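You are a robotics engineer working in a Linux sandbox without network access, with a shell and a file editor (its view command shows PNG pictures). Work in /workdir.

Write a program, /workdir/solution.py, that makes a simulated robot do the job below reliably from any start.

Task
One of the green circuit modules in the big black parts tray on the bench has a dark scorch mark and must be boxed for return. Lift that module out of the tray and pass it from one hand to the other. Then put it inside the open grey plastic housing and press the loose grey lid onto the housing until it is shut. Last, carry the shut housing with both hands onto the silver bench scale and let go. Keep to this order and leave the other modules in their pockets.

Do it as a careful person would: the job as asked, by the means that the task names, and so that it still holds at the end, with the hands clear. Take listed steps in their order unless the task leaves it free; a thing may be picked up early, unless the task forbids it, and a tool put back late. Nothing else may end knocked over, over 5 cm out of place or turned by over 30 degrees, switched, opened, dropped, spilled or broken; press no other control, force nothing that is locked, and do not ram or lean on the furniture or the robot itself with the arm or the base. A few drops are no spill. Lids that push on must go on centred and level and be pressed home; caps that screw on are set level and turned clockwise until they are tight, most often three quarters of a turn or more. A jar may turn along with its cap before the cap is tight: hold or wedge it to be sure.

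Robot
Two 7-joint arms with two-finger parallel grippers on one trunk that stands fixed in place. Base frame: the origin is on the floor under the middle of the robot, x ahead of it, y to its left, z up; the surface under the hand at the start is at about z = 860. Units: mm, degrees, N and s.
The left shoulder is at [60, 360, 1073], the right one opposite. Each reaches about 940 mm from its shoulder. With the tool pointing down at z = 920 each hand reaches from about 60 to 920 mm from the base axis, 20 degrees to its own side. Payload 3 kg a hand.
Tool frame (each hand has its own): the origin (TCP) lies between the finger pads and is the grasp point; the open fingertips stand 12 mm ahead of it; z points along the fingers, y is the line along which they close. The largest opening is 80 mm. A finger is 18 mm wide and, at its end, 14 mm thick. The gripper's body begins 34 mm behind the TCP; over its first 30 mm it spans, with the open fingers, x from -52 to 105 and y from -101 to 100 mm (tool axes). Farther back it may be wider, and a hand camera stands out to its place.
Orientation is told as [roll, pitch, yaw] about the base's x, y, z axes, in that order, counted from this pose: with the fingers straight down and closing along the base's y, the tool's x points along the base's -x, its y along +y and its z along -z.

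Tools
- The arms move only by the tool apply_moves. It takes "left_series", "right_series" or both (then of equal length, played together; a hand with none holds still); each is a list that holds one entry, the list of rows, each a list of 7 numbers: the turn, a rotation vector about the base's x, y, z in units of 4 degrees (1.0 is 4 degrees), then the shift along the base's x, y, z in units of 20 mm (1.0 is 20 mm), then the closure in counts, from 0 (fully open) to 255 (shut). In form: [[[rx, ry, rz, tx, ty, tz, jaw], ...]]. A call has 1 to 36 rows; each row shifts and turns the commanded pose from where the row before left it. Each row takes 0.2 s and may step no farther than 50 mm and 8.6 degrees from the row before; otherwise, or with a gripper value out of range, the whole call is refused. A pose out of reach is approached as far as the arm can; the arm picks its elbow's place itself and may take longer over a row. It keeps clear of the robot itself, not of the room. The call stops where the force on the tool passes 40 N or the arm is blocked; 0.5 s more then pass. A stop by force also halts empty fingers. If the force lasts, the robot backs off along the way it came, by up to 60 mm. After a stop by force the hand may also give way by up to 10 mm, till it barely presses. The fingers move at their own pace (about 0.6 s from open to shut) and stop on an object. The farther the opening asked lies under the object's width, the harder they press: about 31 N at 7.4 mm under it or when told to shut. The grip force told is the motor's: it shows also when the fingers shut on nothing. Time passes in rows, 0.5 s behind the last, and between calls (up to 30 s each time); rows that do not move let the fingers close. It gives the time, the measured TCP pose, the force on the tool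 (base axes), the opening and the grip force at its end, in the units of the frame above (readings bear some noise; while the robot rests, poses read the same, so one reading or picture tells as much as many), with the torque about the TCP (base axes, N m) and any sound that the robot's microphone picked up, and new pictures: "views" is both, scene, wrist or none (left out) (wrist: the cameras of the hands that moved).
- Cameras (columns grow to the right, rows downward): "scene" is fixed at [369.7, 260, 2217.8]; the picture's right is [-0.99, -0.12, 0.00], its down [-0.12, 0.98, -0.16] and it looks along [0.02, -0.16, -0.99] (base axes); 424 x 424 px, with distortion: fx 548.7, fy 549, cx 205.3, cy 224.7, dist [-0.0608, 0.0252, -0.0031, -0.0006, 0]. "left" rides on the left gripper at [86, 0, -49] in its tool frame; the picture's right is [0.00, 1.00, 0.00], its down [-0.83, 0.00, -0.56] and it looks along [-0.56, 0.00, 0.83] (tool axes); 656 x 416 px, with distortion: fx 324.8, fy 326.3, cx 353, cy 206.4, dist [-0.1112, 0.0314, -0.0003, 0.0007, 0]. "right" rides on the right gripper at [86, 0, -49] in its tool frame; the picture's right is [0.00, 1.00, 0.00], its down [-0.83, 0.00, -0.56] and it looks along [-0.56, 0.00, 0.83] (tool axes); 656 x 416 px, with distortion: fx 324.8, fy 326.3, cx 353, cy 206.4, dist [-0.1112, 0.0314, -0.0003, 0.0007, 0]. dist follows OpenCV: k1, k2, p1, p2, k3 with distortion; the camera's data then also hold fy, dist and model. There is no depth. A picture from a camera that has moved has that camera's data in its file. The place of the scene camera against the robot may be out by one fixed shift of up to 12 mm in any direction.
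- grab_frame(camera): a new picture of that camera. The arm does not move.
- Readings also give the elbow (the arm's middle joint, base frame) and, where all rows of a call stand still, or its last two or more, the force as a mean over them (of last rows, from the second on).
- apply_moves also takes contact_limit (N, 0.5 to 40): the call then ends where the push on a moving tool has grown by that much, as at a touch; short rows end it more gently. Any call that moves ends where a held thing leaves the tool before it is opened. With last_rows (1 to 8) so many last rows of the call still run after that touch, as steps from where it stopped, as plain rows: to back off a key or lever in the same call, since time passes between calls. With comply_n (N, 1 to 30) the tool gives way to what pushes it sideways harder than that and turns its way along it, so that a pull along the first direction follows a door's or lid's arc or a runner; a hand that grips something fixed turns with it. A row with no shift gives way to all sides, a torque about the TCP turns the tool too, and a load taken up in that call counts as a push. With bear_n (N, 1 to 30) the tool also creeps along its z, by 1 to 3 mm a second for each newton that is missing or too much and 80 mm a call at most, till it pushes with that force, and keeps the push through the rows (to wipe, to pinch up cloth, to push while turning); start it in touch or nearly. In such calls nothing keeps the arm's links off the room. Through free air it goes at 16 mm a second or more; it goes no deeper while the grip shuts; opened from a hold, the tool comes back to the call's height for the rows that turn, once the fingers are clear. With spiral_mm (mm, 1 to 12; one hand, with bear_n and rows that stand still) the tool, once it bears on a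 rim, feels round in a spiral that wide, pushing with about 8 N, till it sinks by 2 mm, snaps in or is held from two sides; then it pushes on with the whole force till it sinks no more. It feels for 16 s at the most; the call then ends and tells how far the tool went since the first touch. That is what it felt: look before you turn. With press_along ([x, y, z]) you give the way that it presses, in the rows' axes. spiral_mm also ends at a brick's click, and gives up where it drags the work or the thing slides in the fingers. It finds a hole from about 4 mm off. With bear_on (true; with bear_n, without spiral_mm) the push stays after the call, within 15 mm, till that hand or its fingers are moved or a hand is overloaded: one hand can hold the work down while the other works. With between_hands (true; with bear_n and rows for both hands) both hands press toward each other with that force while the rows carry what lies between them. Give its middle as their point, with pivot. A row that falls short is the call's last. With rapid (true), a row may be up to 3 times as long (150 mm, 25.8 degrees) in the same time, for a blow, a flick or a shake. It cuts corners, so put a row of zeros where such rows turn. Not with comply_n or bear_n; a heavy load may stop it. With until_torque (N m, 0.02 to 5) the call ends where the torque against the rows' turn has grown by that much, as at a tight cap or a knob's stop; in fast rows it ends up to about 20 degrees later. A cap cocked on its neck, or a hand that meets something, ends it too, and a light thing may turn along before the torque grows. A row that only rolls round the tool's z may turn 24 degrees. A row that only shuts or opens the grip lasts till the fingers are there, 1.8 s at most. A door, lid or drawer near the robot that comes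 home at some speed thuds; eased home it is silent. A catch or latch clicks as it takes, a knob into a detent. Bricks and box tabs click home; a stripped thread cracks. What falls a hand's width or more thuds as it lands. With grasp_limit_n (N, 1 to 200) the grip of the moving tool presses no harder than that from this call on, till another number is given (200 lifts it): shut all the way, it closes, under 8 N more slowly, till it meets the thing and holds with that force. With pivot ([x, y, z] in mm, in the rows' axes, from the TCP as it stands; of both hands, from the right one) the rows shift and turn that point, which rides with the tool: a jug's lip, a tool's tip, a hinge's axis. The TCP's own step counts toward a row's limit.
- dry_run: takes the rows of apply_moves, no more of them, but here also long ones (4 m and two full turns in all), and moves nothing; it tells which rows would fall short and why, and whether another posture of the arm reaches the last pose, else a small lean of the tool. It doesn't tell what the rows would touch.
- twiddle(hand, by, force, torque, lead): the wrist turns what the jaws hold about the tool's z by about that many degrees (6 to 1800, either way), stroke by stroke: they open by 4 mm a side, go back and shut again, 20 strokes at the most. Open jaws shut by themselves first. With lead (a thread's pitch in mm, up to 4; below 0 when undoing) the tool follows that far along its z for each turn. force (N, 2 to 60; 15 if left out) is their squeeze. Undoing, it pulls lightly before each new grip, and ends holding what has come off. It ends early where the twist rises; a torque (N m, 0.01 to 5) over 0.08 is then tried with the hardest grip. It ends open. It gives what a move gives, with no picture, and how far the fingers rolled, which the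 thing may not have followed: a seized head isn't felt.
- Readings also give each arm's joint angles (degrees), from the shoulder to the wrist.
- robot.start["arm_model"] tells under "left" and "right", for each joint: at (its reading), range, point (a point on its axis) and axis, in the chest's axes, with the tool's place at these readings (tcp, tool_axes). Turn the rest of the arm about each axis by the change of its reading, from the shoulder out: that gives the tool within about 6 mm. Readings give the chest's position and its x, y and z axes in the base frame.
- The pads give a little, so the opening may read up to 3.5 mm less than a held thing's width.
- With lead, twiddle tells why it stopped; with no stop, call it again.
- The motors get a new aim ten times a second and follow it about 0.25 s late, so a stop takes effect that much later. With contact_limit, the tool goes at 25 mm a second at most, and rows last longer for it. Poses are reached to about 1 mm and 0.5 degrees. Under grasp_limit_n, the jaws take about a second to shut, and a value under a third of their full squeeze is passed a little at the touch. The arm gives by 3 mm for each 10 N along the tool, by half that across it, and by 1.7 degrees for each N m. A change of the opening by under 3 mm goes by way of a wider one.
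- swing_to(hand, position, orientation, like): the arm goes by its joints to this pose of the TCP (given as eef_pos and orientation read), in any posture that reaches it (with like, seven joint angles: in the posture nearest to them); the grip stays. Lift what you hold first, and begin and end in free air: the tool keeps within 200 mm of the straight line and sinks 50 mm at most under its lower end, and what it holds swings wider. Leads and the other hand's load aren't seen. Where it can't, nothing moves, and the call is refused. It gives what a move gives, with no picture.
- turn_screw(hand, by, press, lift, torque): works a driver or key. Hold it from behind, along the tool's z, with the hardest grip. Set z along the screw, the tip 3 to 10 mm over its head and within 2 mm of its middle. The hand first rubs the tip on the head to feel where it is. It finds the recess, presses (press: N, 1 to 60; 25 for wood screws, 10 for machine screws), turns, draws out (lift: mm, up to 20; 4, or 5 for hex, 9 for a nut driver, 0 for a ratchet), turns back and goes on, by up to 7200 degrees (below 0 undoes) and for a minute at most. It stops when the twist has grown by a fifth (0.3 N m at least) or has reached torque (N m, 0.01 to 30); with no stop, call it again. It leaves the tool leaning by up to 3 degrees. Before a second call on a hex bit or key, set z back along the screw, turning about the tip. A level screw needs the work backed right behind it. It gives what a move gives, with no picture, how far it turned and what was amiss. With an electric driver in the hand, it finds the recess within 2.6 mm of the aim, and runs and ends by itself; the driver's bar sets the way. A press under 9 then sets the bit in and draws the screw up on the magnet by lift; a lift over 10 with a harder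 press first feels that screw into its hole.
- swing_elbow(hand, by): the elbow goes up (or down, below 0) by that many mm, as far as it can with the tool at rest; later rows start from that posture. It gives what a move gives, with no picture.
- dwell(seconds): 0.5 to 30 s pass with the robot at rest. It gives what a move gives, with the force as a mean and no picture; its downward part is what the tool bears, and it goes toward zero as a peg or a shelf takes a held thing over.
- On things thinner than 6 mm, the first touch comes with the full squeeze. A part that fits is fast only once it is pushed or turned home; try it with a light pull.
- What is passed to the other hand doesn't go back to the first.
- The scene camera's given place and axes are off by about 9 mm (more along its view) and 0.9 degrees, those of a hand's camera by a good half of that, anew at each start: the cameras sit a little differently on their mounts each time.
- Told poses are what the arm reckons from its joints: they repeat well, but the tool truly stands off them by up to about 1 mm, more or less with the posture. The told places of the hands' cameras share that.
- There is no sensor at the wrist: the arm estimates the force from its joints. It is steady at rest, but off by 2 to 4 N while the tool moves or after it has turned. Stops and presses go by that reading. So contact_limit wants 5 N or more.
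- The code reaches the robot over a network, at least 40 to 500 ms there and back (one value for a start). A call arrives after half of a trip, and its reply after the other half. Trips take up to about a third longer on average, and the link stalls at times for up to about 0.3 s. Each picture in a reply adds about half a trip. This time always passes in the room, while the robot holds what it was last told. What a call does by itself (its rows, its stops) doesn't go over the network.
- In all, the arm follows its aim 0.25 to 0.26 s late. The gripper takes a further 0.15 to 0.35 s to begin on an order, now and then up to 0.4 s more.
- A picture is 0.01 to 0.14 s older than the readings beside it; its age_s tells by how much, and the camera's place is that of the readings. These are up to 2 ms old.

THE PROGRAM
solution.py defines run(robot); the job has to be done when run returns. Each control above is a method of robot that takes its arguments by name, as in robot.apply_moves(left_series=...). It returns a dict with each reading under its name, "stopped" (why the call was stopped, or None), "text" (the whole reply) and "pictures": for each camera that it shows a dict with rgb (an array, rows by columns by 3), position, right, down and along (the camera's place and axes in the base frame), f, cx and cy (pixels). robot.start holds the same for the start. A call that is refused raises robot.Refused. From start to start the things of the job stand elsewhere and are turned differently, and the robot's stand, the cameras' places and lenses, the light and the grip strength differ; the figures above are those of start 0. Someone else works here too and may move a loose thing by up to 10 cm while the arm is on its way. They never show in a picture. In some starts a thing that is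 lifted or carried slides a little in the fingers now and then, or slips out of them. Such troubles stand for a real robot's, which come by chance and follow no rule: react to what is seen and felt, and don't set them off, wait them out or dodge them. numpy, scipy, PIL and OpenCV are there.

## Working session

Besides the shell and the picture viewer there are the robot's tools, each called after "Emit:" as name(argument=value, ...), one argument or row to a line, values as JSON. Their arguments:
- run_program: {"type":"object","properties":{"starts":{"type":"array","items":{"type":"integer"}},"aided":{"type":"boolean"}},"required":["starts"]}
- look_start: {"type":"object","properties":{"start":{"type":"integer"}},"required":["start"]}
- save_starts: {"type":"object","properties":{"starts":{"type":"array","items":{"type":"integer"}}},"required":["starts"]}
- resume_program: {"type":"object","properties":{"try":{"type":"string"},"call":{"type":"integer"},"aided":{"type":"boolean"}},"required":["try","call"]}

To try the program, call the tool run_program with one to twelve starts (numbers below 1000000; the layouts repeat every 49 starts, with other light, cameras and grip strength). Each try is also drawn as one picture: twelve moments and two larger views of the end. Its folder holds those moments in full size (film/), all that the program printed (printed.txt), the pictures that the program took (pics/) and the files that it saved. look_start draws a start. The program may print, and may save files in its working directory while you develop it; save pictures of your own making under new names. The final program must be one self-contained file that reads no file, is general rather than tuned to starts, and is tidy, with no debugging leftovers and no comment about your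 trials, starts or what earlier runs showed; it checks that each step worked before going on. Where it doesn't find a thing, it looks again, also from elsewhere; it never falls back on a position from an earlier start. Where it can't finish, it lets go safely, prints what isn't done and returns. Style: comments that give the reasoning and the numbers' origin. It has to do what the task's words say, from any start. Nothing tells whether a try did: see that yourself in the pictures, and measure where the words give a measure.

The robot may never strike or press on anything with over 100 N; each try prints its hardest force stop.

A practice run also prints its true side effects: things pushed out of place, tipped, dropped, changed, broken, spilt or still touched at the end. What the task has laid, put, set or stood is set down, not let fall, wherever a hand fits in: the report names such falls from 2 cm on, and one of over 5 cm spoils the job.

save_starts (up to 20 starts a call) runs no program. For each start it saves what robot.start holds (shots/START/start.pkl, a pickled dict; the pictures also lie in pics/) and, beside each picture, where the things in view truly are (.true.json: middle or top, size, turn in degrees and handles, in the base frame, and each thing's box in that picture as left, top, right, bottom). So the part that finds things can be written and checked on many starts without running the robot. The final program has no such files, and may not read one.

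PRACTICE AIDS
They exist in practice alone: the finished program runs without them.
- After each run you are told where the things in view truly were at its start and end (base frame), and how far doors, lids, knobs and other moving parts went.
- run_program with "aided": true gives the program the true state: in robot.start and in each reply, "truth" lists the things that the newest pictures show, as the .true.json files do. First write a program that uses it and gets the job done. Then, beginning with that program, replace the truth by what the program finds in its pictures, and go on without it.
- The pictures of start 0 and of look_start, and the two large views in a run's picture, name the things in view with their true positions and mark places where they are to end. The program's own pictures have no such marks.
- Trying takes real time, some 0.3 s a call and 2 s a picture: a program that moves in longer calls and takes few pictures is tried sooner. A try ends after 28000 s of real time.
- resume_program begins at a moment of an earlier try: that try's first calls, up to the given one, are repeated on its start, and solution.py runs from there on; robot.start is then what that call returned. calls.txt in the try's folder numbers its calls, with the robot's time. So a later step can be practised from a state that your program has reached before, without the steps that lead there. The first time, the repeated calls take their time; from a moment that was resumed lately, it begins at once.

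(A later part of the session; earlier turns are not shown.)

Emit:
run_program(
  starts=[209,210,211,212,213,214],
  aided=true,
)

```text
start 209: the program ran to its end; ended at 429 s after 168 calls; force stops 0; side effects: none; picture: runs/029_start209/film.png
truly, at the start (base frame, mm): scorched control module middle [684.0, 132.0, 924.0], turned 0.0 degrees; module housing middle [432.0, 47.0, 879.0], turned 30.0 degrees; bench scale middle [411.0, 244.0, 869.0], turned -90.0 degrees; housing lid middle [450.0, -130.0, 913.0], turned -90.0 degrees; duct tape middle [430.0, -130.0, 884.0], turned -90.0 degrees; control module middle [684.0, -189.0, 924.0], turned 0.0 degrees; bench scale tare button middle [325.0, 190.0, 879.0], slid to -0.0 (shut 0.0, open 2.0); yellow lot label middle [602.0, 157.0, 906.0], turned -90.0 degrees; control module middle [787.0, -28.0, 924.0], turned 0.0 degrees; control module middle [684.0, -348.0, 924.0], turned 0.0 degrees; green test button middle [645.0, 467.0, 921.0], slid to -0.0 (shut 0.0, open 4.0); control module middle [786.0, -348.0, 924.0], turned 0.0 degrees; control module middle [891.0, -189.0, 924.0], turned 0.0 degrees; bench parts tray middle [890.0, -108.0, 912.0], turned 0.0 degrees
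truly, at the end (base frame, mm): scorched control module middle [411.0, 244.0, 897.0], turned -148.0 degrees; module housing middle [412.0, 241.0, 897.0], turned 31.0 degrees; bench scale middle [411.0, 244.0, 869.0], turned -90.0 degrees; green test button middle [645.0, 467.0, 921.0], slid to -0.0 (shut 0.0, open 4.0); tester power switch middle [645.0, 625.0, 927.0], turned to 0.0 degrees (shut 0.0, open 90.0); housing lid middle [412.0, 241.0, 914.0], turned -149.0 degrees; control module middle [684.0, -348.0, 924.0], turned 0.0 degrees; tester lid middle [796.0, 545.0, 963.0], turned to 0.0 degrees (shut 0.0, open 100.0); bench scale tare button middle [325.0, 190.0, 879.0], slid to -0.0 (shut 0.0, open 2.0); duct tape middle [430.0, -130.0, 884.0], turned -90.0 degrees; control module middle [786.0, -348.0, 924.0], turned 0.0 degrees
truly, parts that move: bench scale tare button slides from 0 (shut) to 2 (open) mm: -0 at the start, -0 to -0 on the way, -0 at the end; green test button slides from 0 (shut) to 4 (open) mm: -0 at the start, -0 to -0 on the way, -0 at the end; right bench drawer slides from 0 (shut) to 220 (open) mm: 0 at the start, 0 to 0 on the way, 0 at the end; tester lid turns from 0 (shut) to 100 (open) degrees: 0 at the start, 0 to 0 on the way, 0 at the end; sprung test probes slides from 0 (shut) to 5 (open) mm: -0 at the start, -0 to -0 on the way, -0 at the end; tester power switch turns from 0 (shut) to 90 (open) degrees: 0 at the start, 0 to 0 on the way, 0 at the end
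inject moved
Setback: the housing does not stand on the scale

start 210: the program ran to its end; ended at 1802 s after 692 calls; force stops 0; side effects: none; picture: runs/029_start210/film.png
truly, at the start (base frame, mm): scorched control module middle [634.0, 170.0, 924.0], turned 0.0 degrees; module housing middle [428.0, 77.0, 879.0], turned -30.0 degrees; bench scale middle [390.0, 300.0, 869.0], turned -90.0 degrees; control module middle [634.0, -151.0, 924.0], turned 0.0 degrees; control module middle [634.0, -310.0, 924.0], turned 0.0 degrees; control module middle [736.0, -310.0, 924.0], turned 0.0 degrees; housing lid middle [450.0, -180.0, 913.0], turned -90.0 degrees; control module middle [841.0, -151.0, 924.0], turned 0.0 degrees; control module middle [737.0, 10.0, 924.0], turned 0.0 degrees; control module middle [840.0, -311.0, 924.0], turned 0.0 degrees; green test button middle [645.0, 417.0, 921.0], slid to -0.0 (shut 0.0, open 4.0); duct tape middle [430.0, -180.0, 884.0], turned -90.0 degrees; bench parts tray middle [840.0, -70.0, 912.0], turned 0.0 degrees; yellow lot label middle [552.0, 195.0, 906.0], turned -90.0 degrees; control module middle [943.0, -151.0, 924.0], turned 0.0 degrees; tester power switch middle [645.0, 575.0, 927.0], turned to 0.0 degrees (shut 0.0, open 90.0)
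truly, at the end (base frame, mm): scorched control module middle [396.0, 214.0, 897.0], turned 142.0 degrees; module housing middle [395.0, 212.0, 897.0], turned -37.0 degrees; bench scale middle [390.0, 300.0, 869.0], turned -90.0 degrees; tester power switch middle [645.0, 575.0, 927.0], turned to 0.0 degrees (shut 0.0, open 90.0); green test button middle [645.0, 417.0, 921.0], slid to -0.0 (shut 0.0, open 4.0); control module middle [634.0, -310.0, 924.0], turned 0.0 degrees; housing lid middle [395.0, 208.0, 914.0], turned 144.0 degrees; bench scale tare button middle [304.0, 245.0, 879.0], slid to -0.0 (shut 0.0, open 2.0); duct tape middle [430.0, -180.0, 884.0], turned -90.0 degrees; tester lid middle [796.0, 495.0, 963.0], turned to 0.0 degrees (shut 0.0, open 100.0); sprung test probes middle [785.0, 494.0, 935.0], slid to -0.0 (shut 0.0, open 5.0); control module middle [736.0, -310.0, 924.0], turned 0.0 degrees; yellow lot label middle [552.0, 195.0, 906.0], turned -90.0 degrees
truly, parts that move: green test button slides from 0 (shut) to 4 (open) mm: -0 at the start, -0 to -0 on the way, -0 at the end; tester power switch turns from 0 (shut) to 90 (open) degrees: 0 at the start, 0 to 0 on the way, 0 at the end; tester lid turns from 0 (shut) to 100 (open) degrees: 0 at the start, 0 to 0 on the way, 0 at the end; sprung test probes slides from 0 (shut) to 5 (open) mm: -0 at the start, -0 to -0 on the way, -0 at the end; bench scale tare button slides from 0 (shut) to 2 (open) mm: -0 at the start, -0 to -0 on the way, -0 at the end; right bench drawer slides from 0 (shut) to 220 (open) mm: 0 at the start, 0 to 0 on the way, 0 at the end
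inject drop
Setback: the housing does not stand on the scale
Setback: the fingers met something beside the housing
Setback: the fingers met something beside the housing
Setback: the fingers met something beside the housing
Setback: the fingers met something beside the housing
Setback: the fingers met something beside the housing
Setback: the fingers met something beside the housing
Setback: the fingers met something beside the housing
Setback: the fingers met something beside the housing
Setback: the fingers met something beside the housing
Setback: the fingers met something beside the housing
Setback: the fingers met something beside the housing
Setback: the fingers met something beside the housing
Setback: the fingers met something beside the housing
Setback: the fingers met something beside the housing
Setback: the fingers met something beside the housing
Not done: carrying the housing onto the scale

start 211: the program ran to its end; ended at 935 s after 366 calls; force stops 0; side effects: none; picture: runs/029_start211/film.png
truly, at the start (base frame, mm): scorched control module middle [640.0, 220.0, 924.0], turned 0.0 degrees; module housing middle [364.0, 50.0, 879.0], turned 127.0 degrees; bench scale middle [397.0, 253.0, 869.0], turned 93.0 degrees; yellow lot label middle [558.0, 245.0, 906.0], turned -90.0 degrees; control module middle [640.0, -101.0, 924.0], turned 0.0 degrees; control module middle [640.0, -260.0, 924.0], turned 0.0 degrees; bench scale tare button middle [480.0, 313.0, 879.0], slid to -0.0 (shut 0.0, open 2.0); housing lid middle [450.0, -130.0, 913.0], turned -90.0 degrees; green test button middle [645.0, 467.0, 921.0], slid to -0.0 (shut 0.0, open 4.0); control module middle [742.0, -260.0, 924.0], turned 0.0 degrees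; duct tape middle [430.0, -130.0, 884.0], turned -90.0 degrees; control module middle [847.0, -101.0, 924.0], turned 0.0 degrees; control module middle [743.0, 60.0, 924.0], turned 0.0 degrees; control module middle [846.0, -261.0, 924.0], turned 0.0 degrees; tester lid middle [796.0, 545.0, 963.0], turned to 0.0 degrees (shut 0.0, open 100.0); tester power switch middle [645.0, 625.0, 927.0], turned to 0.0 degrees (shut 0.0, open 90.0)
truly, at the end (base frame, mm): scorched control module middle [392.0, 154.0, 889.0], turned -62.0 degrees; module housing middle [387.0, 156.0, 889.0], turned 118.0 degrees; bench scale middle [425.0, 299.0, 869.0], turned 94.0 degrees; bench scale tare button middle [507.0, 359.0, 879.0], slid to -0.0 (shut 0.0, open 2.0); green test button middle [645.0, 467.0, 921.0], slid to -0.0 (shut 0.0, open 4.0); yellow lot label middle [558.0, 245.0, 906.0], turned -90.0 degrees; control module middle [640.0, -260.0, 924.0], turned 0.0 degrees; tester lid middle [796.0, 545.0, 963.0], turned to 0.0 degrees (shut 0.0, open 100.0); housing lid middle [387.0, 153.0, 906.0], turned -62.0 degrees; duct tape middle [430.0, -130.0, 884.0], turned -90.0 degrees; control module middle [742.0, -260.0, 924.0], turned 0.0 degrees
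truly, parts that move: bench scale tare button slides from 0 (shut) to 2 (open) mm: -0 at the start, -0 to -0 on the way, -0 at the end; green test button slides from 0 (shut) to 4 (open) mm: -0 at the start, -0 to -0 on the way, -0 at the end; tester lid turns from 0 (shut) to 100 (open) degrees: 0 at the start, 0 to 0 on the way, 0 at the end; tester power switch turns from 0 (shut) to 90 (open) degrees: 0 at the start, 0 to 0 on the way, 0 at the end; sprung test probes slides from 0 (shut) to 5 (open) mm: -0 at the start, -0 to -0 on the way, -0 at the end; right bench drawer slides from 0 (shut) to 220 (open) mm: 0 at the start, 0 to 0 on the way, 0 at the end
Setback: a move was stopped (stopped in row 8 (left hand): the held thing left the tool; the commanded pose is now the 
Setback: the module has slipped out of the left hand
inject drop
Setback: the housing does not stand on the scale
Setback: the shut housing is not where it was
Setback: the shut housing is not where it was
Setback: the shut housing is not where it was
Setback: the shut housing is not where it was
Setback: the fingers met something on their way to the shut housing
Setback: the fingers met something on their way to the shut housing
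Setback: the fingers met something on their way to the shut housing
Setback: the shut housing is not where it was
Setback: the fingers met something on their way to the shut housing
Setback: the fingers met something on their way to the shut housing
Setback: the shut housing is not where it was
Setback: the fingers met something on their way to the shut housing
Setback: the shut housing is not where it was
Not done: carrying the housing onto the scale

start 212: the program ran to its end; ended at 1802 s after 680 calls; force stops 0; side effects: none; picture: runs/029_start212/film.png
truly, at the start (base frame, mm): scorched control module middle [633.0, 120.0, 924.0], turned 0.0 degrees; module housing middle [359.0, 107.0, 879.0], turned 15.0 degrees; bench scale middle [419.0, 423.0, 869.0], turned -122.0 degrees; control module middle [633.0, -201.0, 924.0], turned 0.0 degrees; housing lid middle [450.0, -230.0, 913.0], turned -90.0 degrees; control module middle [736.0, -40.0, 924.0], turned 0.0 degrees; green test button middle [645.0, 367.0, 921.0], slid to -0.0 (shut 0.0, open 4.0); bench scale tare button middle [317.0, 422.0, 879.0], slid to -0.0 (shut 0.0, open 2.0); duct tape middle [430.0, -230.0, 884.0], turned -90.0 degrees; control module middle [633.0, -360.0, 924.0], turned 0.0 degrees; tester power switch middle [645.0, 525.0, 927.0], turned to 0.0 degrees (shut 0.0, open 90.0); control module middle [840.0, -201.0, 924.0], turned 0.0 degrees; yellow lot label middle [551.0, 145.0, 906.0], turned -90.0 degrees; control module middle [735.0, -360.0, 924.0], turned 0.0 degrees; bench parts tray middle [839.0, -120.0, 912.0], turned 0.0 degrees; tester lid middle [796.0, 445.0, 963.0], turned to 0.0 degrees (shut 0.0, open 100.0)
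truly, at the end (base frame, mm): scorched control module middle [393.0, 316.0, 894.0], turned -170.0 degrees; module housing middle [397.0, 318.0, 894.0], turned 10.0 degrees; bench scale middle [419.0, 423.0, 869.0], turned -122.0 degrees; bench scale tare button middle [317.0, 422.0, 879.0], slid to -0.0 (shut 0.0, open 2.0); housing lid middle [395.0, 315.0, 911.0], turned -170.0 degrees; tester power switch middle [645.0, 525.0, 927.0], turned to 0.0 degrees (shut 0.0, open 90.0); control module middle [633.0, -360.0, 924.0], turned 0.0 degrees; green test button middle [645.0, 367.0, 921.0], slid to -0.0 (shut 0.0, open 4.0); duct tape middle [430.0, -230.0, 884.0], turned -90.0 degrees; control module middle [735.0, -360.0, 924.0], turned 0.0 degrees; tester lid middle [796.0, 445.0, 963.0], turned to 0.0 degrees (shut 0.0, open 100.0); control module middle [633.0, -201.0, 924.0], turned 0.0 degrees; sprung test probes middle [785.0, 444.0, 935.0], slid to -0.0 (shut 0.0, open 5.0)
truly, parts that move: green test button slides from 0 (shut) to 4 (open) mm: -0 at the start, -0 to -0 on the way, -0 at the end; bench scale tare button slides from 0 (shut) to 2 (open) mm: -0 at the start, -0 to -0 on the way, -0 at the end; tester power switch turns from 0 (shut) to 90 (open) degrees: 0 at the start, 0 to 0 on the way, 0 at the end; tester lid turns from 0 (shut) to 100 (open) degrees: 0 at the start, 0 to 0 on the way, 0 at the end; sprung test probes slides from 0 (shut) to 5 (open) mm: -0 at the start, -0 to -0 on the way, -0 at the end; right bench drawer slides from 0 (shut) to 220 (open) mm: 0 at the start, 0 to 0 on the way, 0 at the end; middle bench drawer slides from 0 (shut) to 220 (open) mm: 0 at the start, 0 to 0 on the way, 0 at the end
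inject drop
Setback: the housing does not stand on the scale
Setback: the fingers met something beside the housing
Setback: the fingers met something beside the housing
Setback: the fingers met something beside the housing
Setback: the fingers met something beside the housing
Setback: the fingers met something beside the housing
Setback: the fingers met something beside the housing
Setback: the fingers met something beside the housing
Setback: the fingers met something beside the housing
Setback: the fingers met something beside the housing
Setback: the fingers met something beside the housing
Setback: the fingers met something beside the housing
Setback: the fingers met something beside the housing
Setback: the fingers met something beside the housing
Setback: the fingers met something beside the housing
Setback: the fingers met something beside the housing
Not done: carrying the housing onto the scale

start 213: the program ran to its end; ended at 2144 s after 766 calls; force stops 0; side effects: housing was carried with one hand; picture: runs/029_start213/film.png
truly, at the start (base frame, mm): scorched control module middle [626.0, 70.0, 924.0], turned 0.0 degrees; module housing middle [379.0, -17.0, 879.0], turned 32.0 degrees; bench scale middle [382.0, 200.0, 869.0], turned -90.0 degrees; green test button middle [645.0, 317.0, 921.0], slid to -0.0 (shut 0.0, open 4.0); control module middle [626.0, -251.0, 924.0], turned 0.0 degrees; control module middle [626.0, -410.0, 924.0], turned 0.0 degrees; yellow lot label middle [544.0, 95.0, 906.0], turned -90.0 degrees; control module middle [728.0, -410.0, 924.0], turned 0.0 degrees; housing lid middle [450.0, -280.0, 913.0], turned -90.0 degrees; tester lid middle [796.0, 395.0, 963.0], turned to 0.0 degrees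 (shut 0.0, open 100.0); sprung test probes middle [785.0, 394.0, 935.0], slid to -0.0 (shut 0.0, open 5.0); control module middle [833.0, -251.0, 924.0], turned 0.0 degrees; duct tape middle [430.0, -280.0, 884.0], turned -90.0 degrees; tester power switch middle [645.0, 475.0, 927.0], turned to 0.0 degrees (shut 0.0, open 90.0); control module middle [832.0, -411.0, 924.0], turned 0.0 degrees; control module middle [832.0, 69.0, 924.0], turned 0.0 degrees
truly, at the end (base frame, mm): scorched control module middle [381.0, 197.0, 897.0], turned -139.0 degrees; module housing middle [381.0, 202.0, 897.0], turned 41.0 degrees; bench scale middle [382.0, 200.0, 869.0], turned -90.0 degrees; control module middle [626.0, -410.0, 924.0], turned 0.0 degrees; tester power switch middle [645.0, 475.0, 927.0], turned to 0.0 degrees (shut 0.0, open 90.0); duct tape middle [430.0, -280.0, 884.0], turned -90.0 degrees; green test button middle [645.0, 317.0, 921.0], slid to -0.0 (shut 0.0, open 4.0); control module middle [728.0, -410.0, 924.0], turned 0.0 degrees; control module middle [626.0, -251.0, 924.0], turned 0.0 degrees; housing lid middle [381.0, 203.0, 914.0], turned -139.0 degrees; tester lid middle [796.0, 395.0, 963.0], turned to 0.0 degrees (shut 0.0, open 100.0); sprung test probes middle [785.0, 394.0, 935.0], slid to -0.0 (shut 0.0, open 5.0); middle bench drawer middle [412.0, 690.0, 693.0], slid to 0.0 (shut 0.0, open 220.0)
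truly, parts that move: green test button slides from 0 (shut) to 4 (open) mm: -0 at the start, -0 to -0 on the way, -0 at the end; tester lid turns from 0 (shut) to 100 (open) degrees: 0 at the start, 0 to 0 on the way, 0 at the end; sprung test probes slides from 0 (shut) to 5 (open) mm: -0 at the start, -0 to -0 on the way, -0 at the end; tester power switch turns from 0 (shut) to 90 (open) degrees: 0 at the start, 0 to 0 on the way, 0 at the end; bench scale tare button slides from 0 (shut) to 2 (open) mm: -0 at the start, -0 to -0 on the way, -0 at the end; right bench drawer slides from 0 (shut) to 220 (open) mm: 0 at the start, 0 to 0 on the way, 0 at the end; middle bench drawer slides from 0 (shut) to 220 (open) mm: 0 at the start, 0 to 0 on the way, 0 at the end
inject drop
Setback: the housing does not stand on the scale
Setback: the fingers met something beside the housing
Setback: the fingers met something beside the housing
Setback: the fingers met something beside the housing
Setback: the housing does not stand on the scale
Setback: the fingers met something beside the housing
Setback: the fingers met something beside the housing
Setback: the fingers met something beside the housing
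Setback: the fingers met something beside the housing
Setback: the fingers met something beside the housing
Setback: the fingers met something beside the housing
Setback: the fingers met something beside the housing
Setback: the fingers met something beside the housing
Setback: the fingers met something beside the housing
Setback: the fingers met something beside the housing

start 214: the program ran to its end; ended at 625 s after 297 calls; force stops 0; side effects: none; picture: runs/029_start214/film.png
truly, at the start (base frame, mm): scorched control module middle [684.0, 149.0, 924.0], turned 0.0 degrees; module housing middle [496.0, -38.0, 879.0], turned -150.0 degrees; bench scale middle [460.0, 500.0, 869.0], turned -54.0 degrees; green test button middle [645.0, 367.0, 921.0], slid to -0.0 (shut 0.0, open 4.0); housing lid middle [450.0, -230.0, 913.0], turned -90.0 degrees; yellow lot label middle [602.0, 174.0, 906.0], turned -90.0 degrees; duct tape middle [430.0, -230.0, 884.0], turned -90.0 degrees; tester power switch middle [645.0, 525.0, 927.0], turned to 0.0 degrees (shut 0.0, open 90.0); control module middle [684.0, -172.0, 924.0], turned 0.0 degrees; tester lid middle [796.0, 445.0, 963.0], turned to 0.0 degrees (shut 0.0, open 100.0); bench scale tare button middle [423.0, 405.0, 879.0], slid to -0.0 (shut 0.0, open 2.0); sprung test probes middle [785.0, 444.0, 935.0], slid to -0.0 (shut 0.0, open 5.0); control module middle [684.0, -331.0, 924.0], turned 0.0 degrees; control module middle [786.0, -331.0, 924.0], turned 0.0 degrees; control module middle [787.0, -11.0, 924.0], turned 0.0 degrees
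truly, at the end (base frame, mm): scorched control module middle [456.0, 347.0, 890.0], turned -149.0 degrees; module housing middle [455.0, 352.0, 891.0], turned -150.0 degrees; bench scale middle [460.0, 500.0, 869.0], turned -54.0 degrees; housing lid middle [457.0, 349.0, 908.0], turned -150.0 degrees; tester power switch middle [645.0, 525.0, 927.0], turned to 0.0 degrees (shut 0.0, open 90.0); green test button middle [645.0, 367.0, 921.0], slid to -0.0 (shut 0.0, open 4.0); duct tape middle [430.0, -230.0, 884.0], turned -90.0 degrees; control module middle [684.0, -331.0, 924.0], turned 0.0 degrees; tester lid middle [796.0, 445.0, 963.0], turned to 0.0 degrees (shut 0.0, open 100.0); sprung test probes middle [785.0, 444.0, 935.0], slid to -0.0 (shut 0.0, open 5.0); control module middle [786.0, -331.0, 924.0], turned 0.0 degrees
truly, parts that move: green test button slides from 0 (shut) to 4 (open) mm: -0 at the start, -0 to -0 on the way, -0 at the end; tester power switch turns from 0 (shut) to 90 (open) degrees: 0 at the start, 0 to 0 on the way, 0 at the end; tester lid turns from 0 (shut) to 100 (open) degrees: 0 at the start, 0 to 0 on the way, 0 at the end; bench scale tare button slides from 0 (shut) to 2 (open) mm: -0 at the start, -0 to -0 on the way, -0 at the end; sprung test probes slides from 0 (shut) to 5 (open) mm: -0 at the start, -0 to -0 on the way, -0 at the end
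inject drop
Setback: the housing does not stand on the scale
Setback: the shut housing is not where it was
Setback: the shut housing is not where it was
Setback: the shut housing is not where it was
Setback: the shut housing is not where it was
Setback: the shut housing is not where it was
Setback: the shut housing is not where it was
Setback: the shut housing is not where it was
Setback: the shut housing is not where it was
Setback: the shut housing is not where it was
Setback: the shut housing is not where it was
Setback: the shut housing is not where it was
Setback: the shut housing is not where it was
Setback: the shut housing is not where it was
Setback: the shut housing is not where it was
Setback: the shut housing is not where it was
Not done: carrying the housing onto the scale
```

```bash
cd /workdir; ls; ls runs | tail -20; wc -l src/*
```

```text
__pycache__
build.sh
pics
runs
shots
solution.py
src
src_014
src_019
src_028
start0
tools
view
027_start237
027_start238
027_start239
027_start241
027_start242
027_start244
028_start200
028_start201
028_start202
028_start204
028_start205
028_start206
028_start207
028_start208
029_start209
029_start210
029_start211
029_start212
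029_start213
029_start214
    25 src/dev_carry.py
    34 src/dev_drop.py
    27 src/dev_dropset.py
   108 src/dev_log.py
     1 src/dev_mode.py
     7 src/dev_resume.py
     8 src/dev_stop.py
   249 src/p1_geo.py
   107 src/p2_arms.py
   490 src/p3_sight.py
   133 src/p4_plan.py
   730 src/p5_job.py
  1919 total
```

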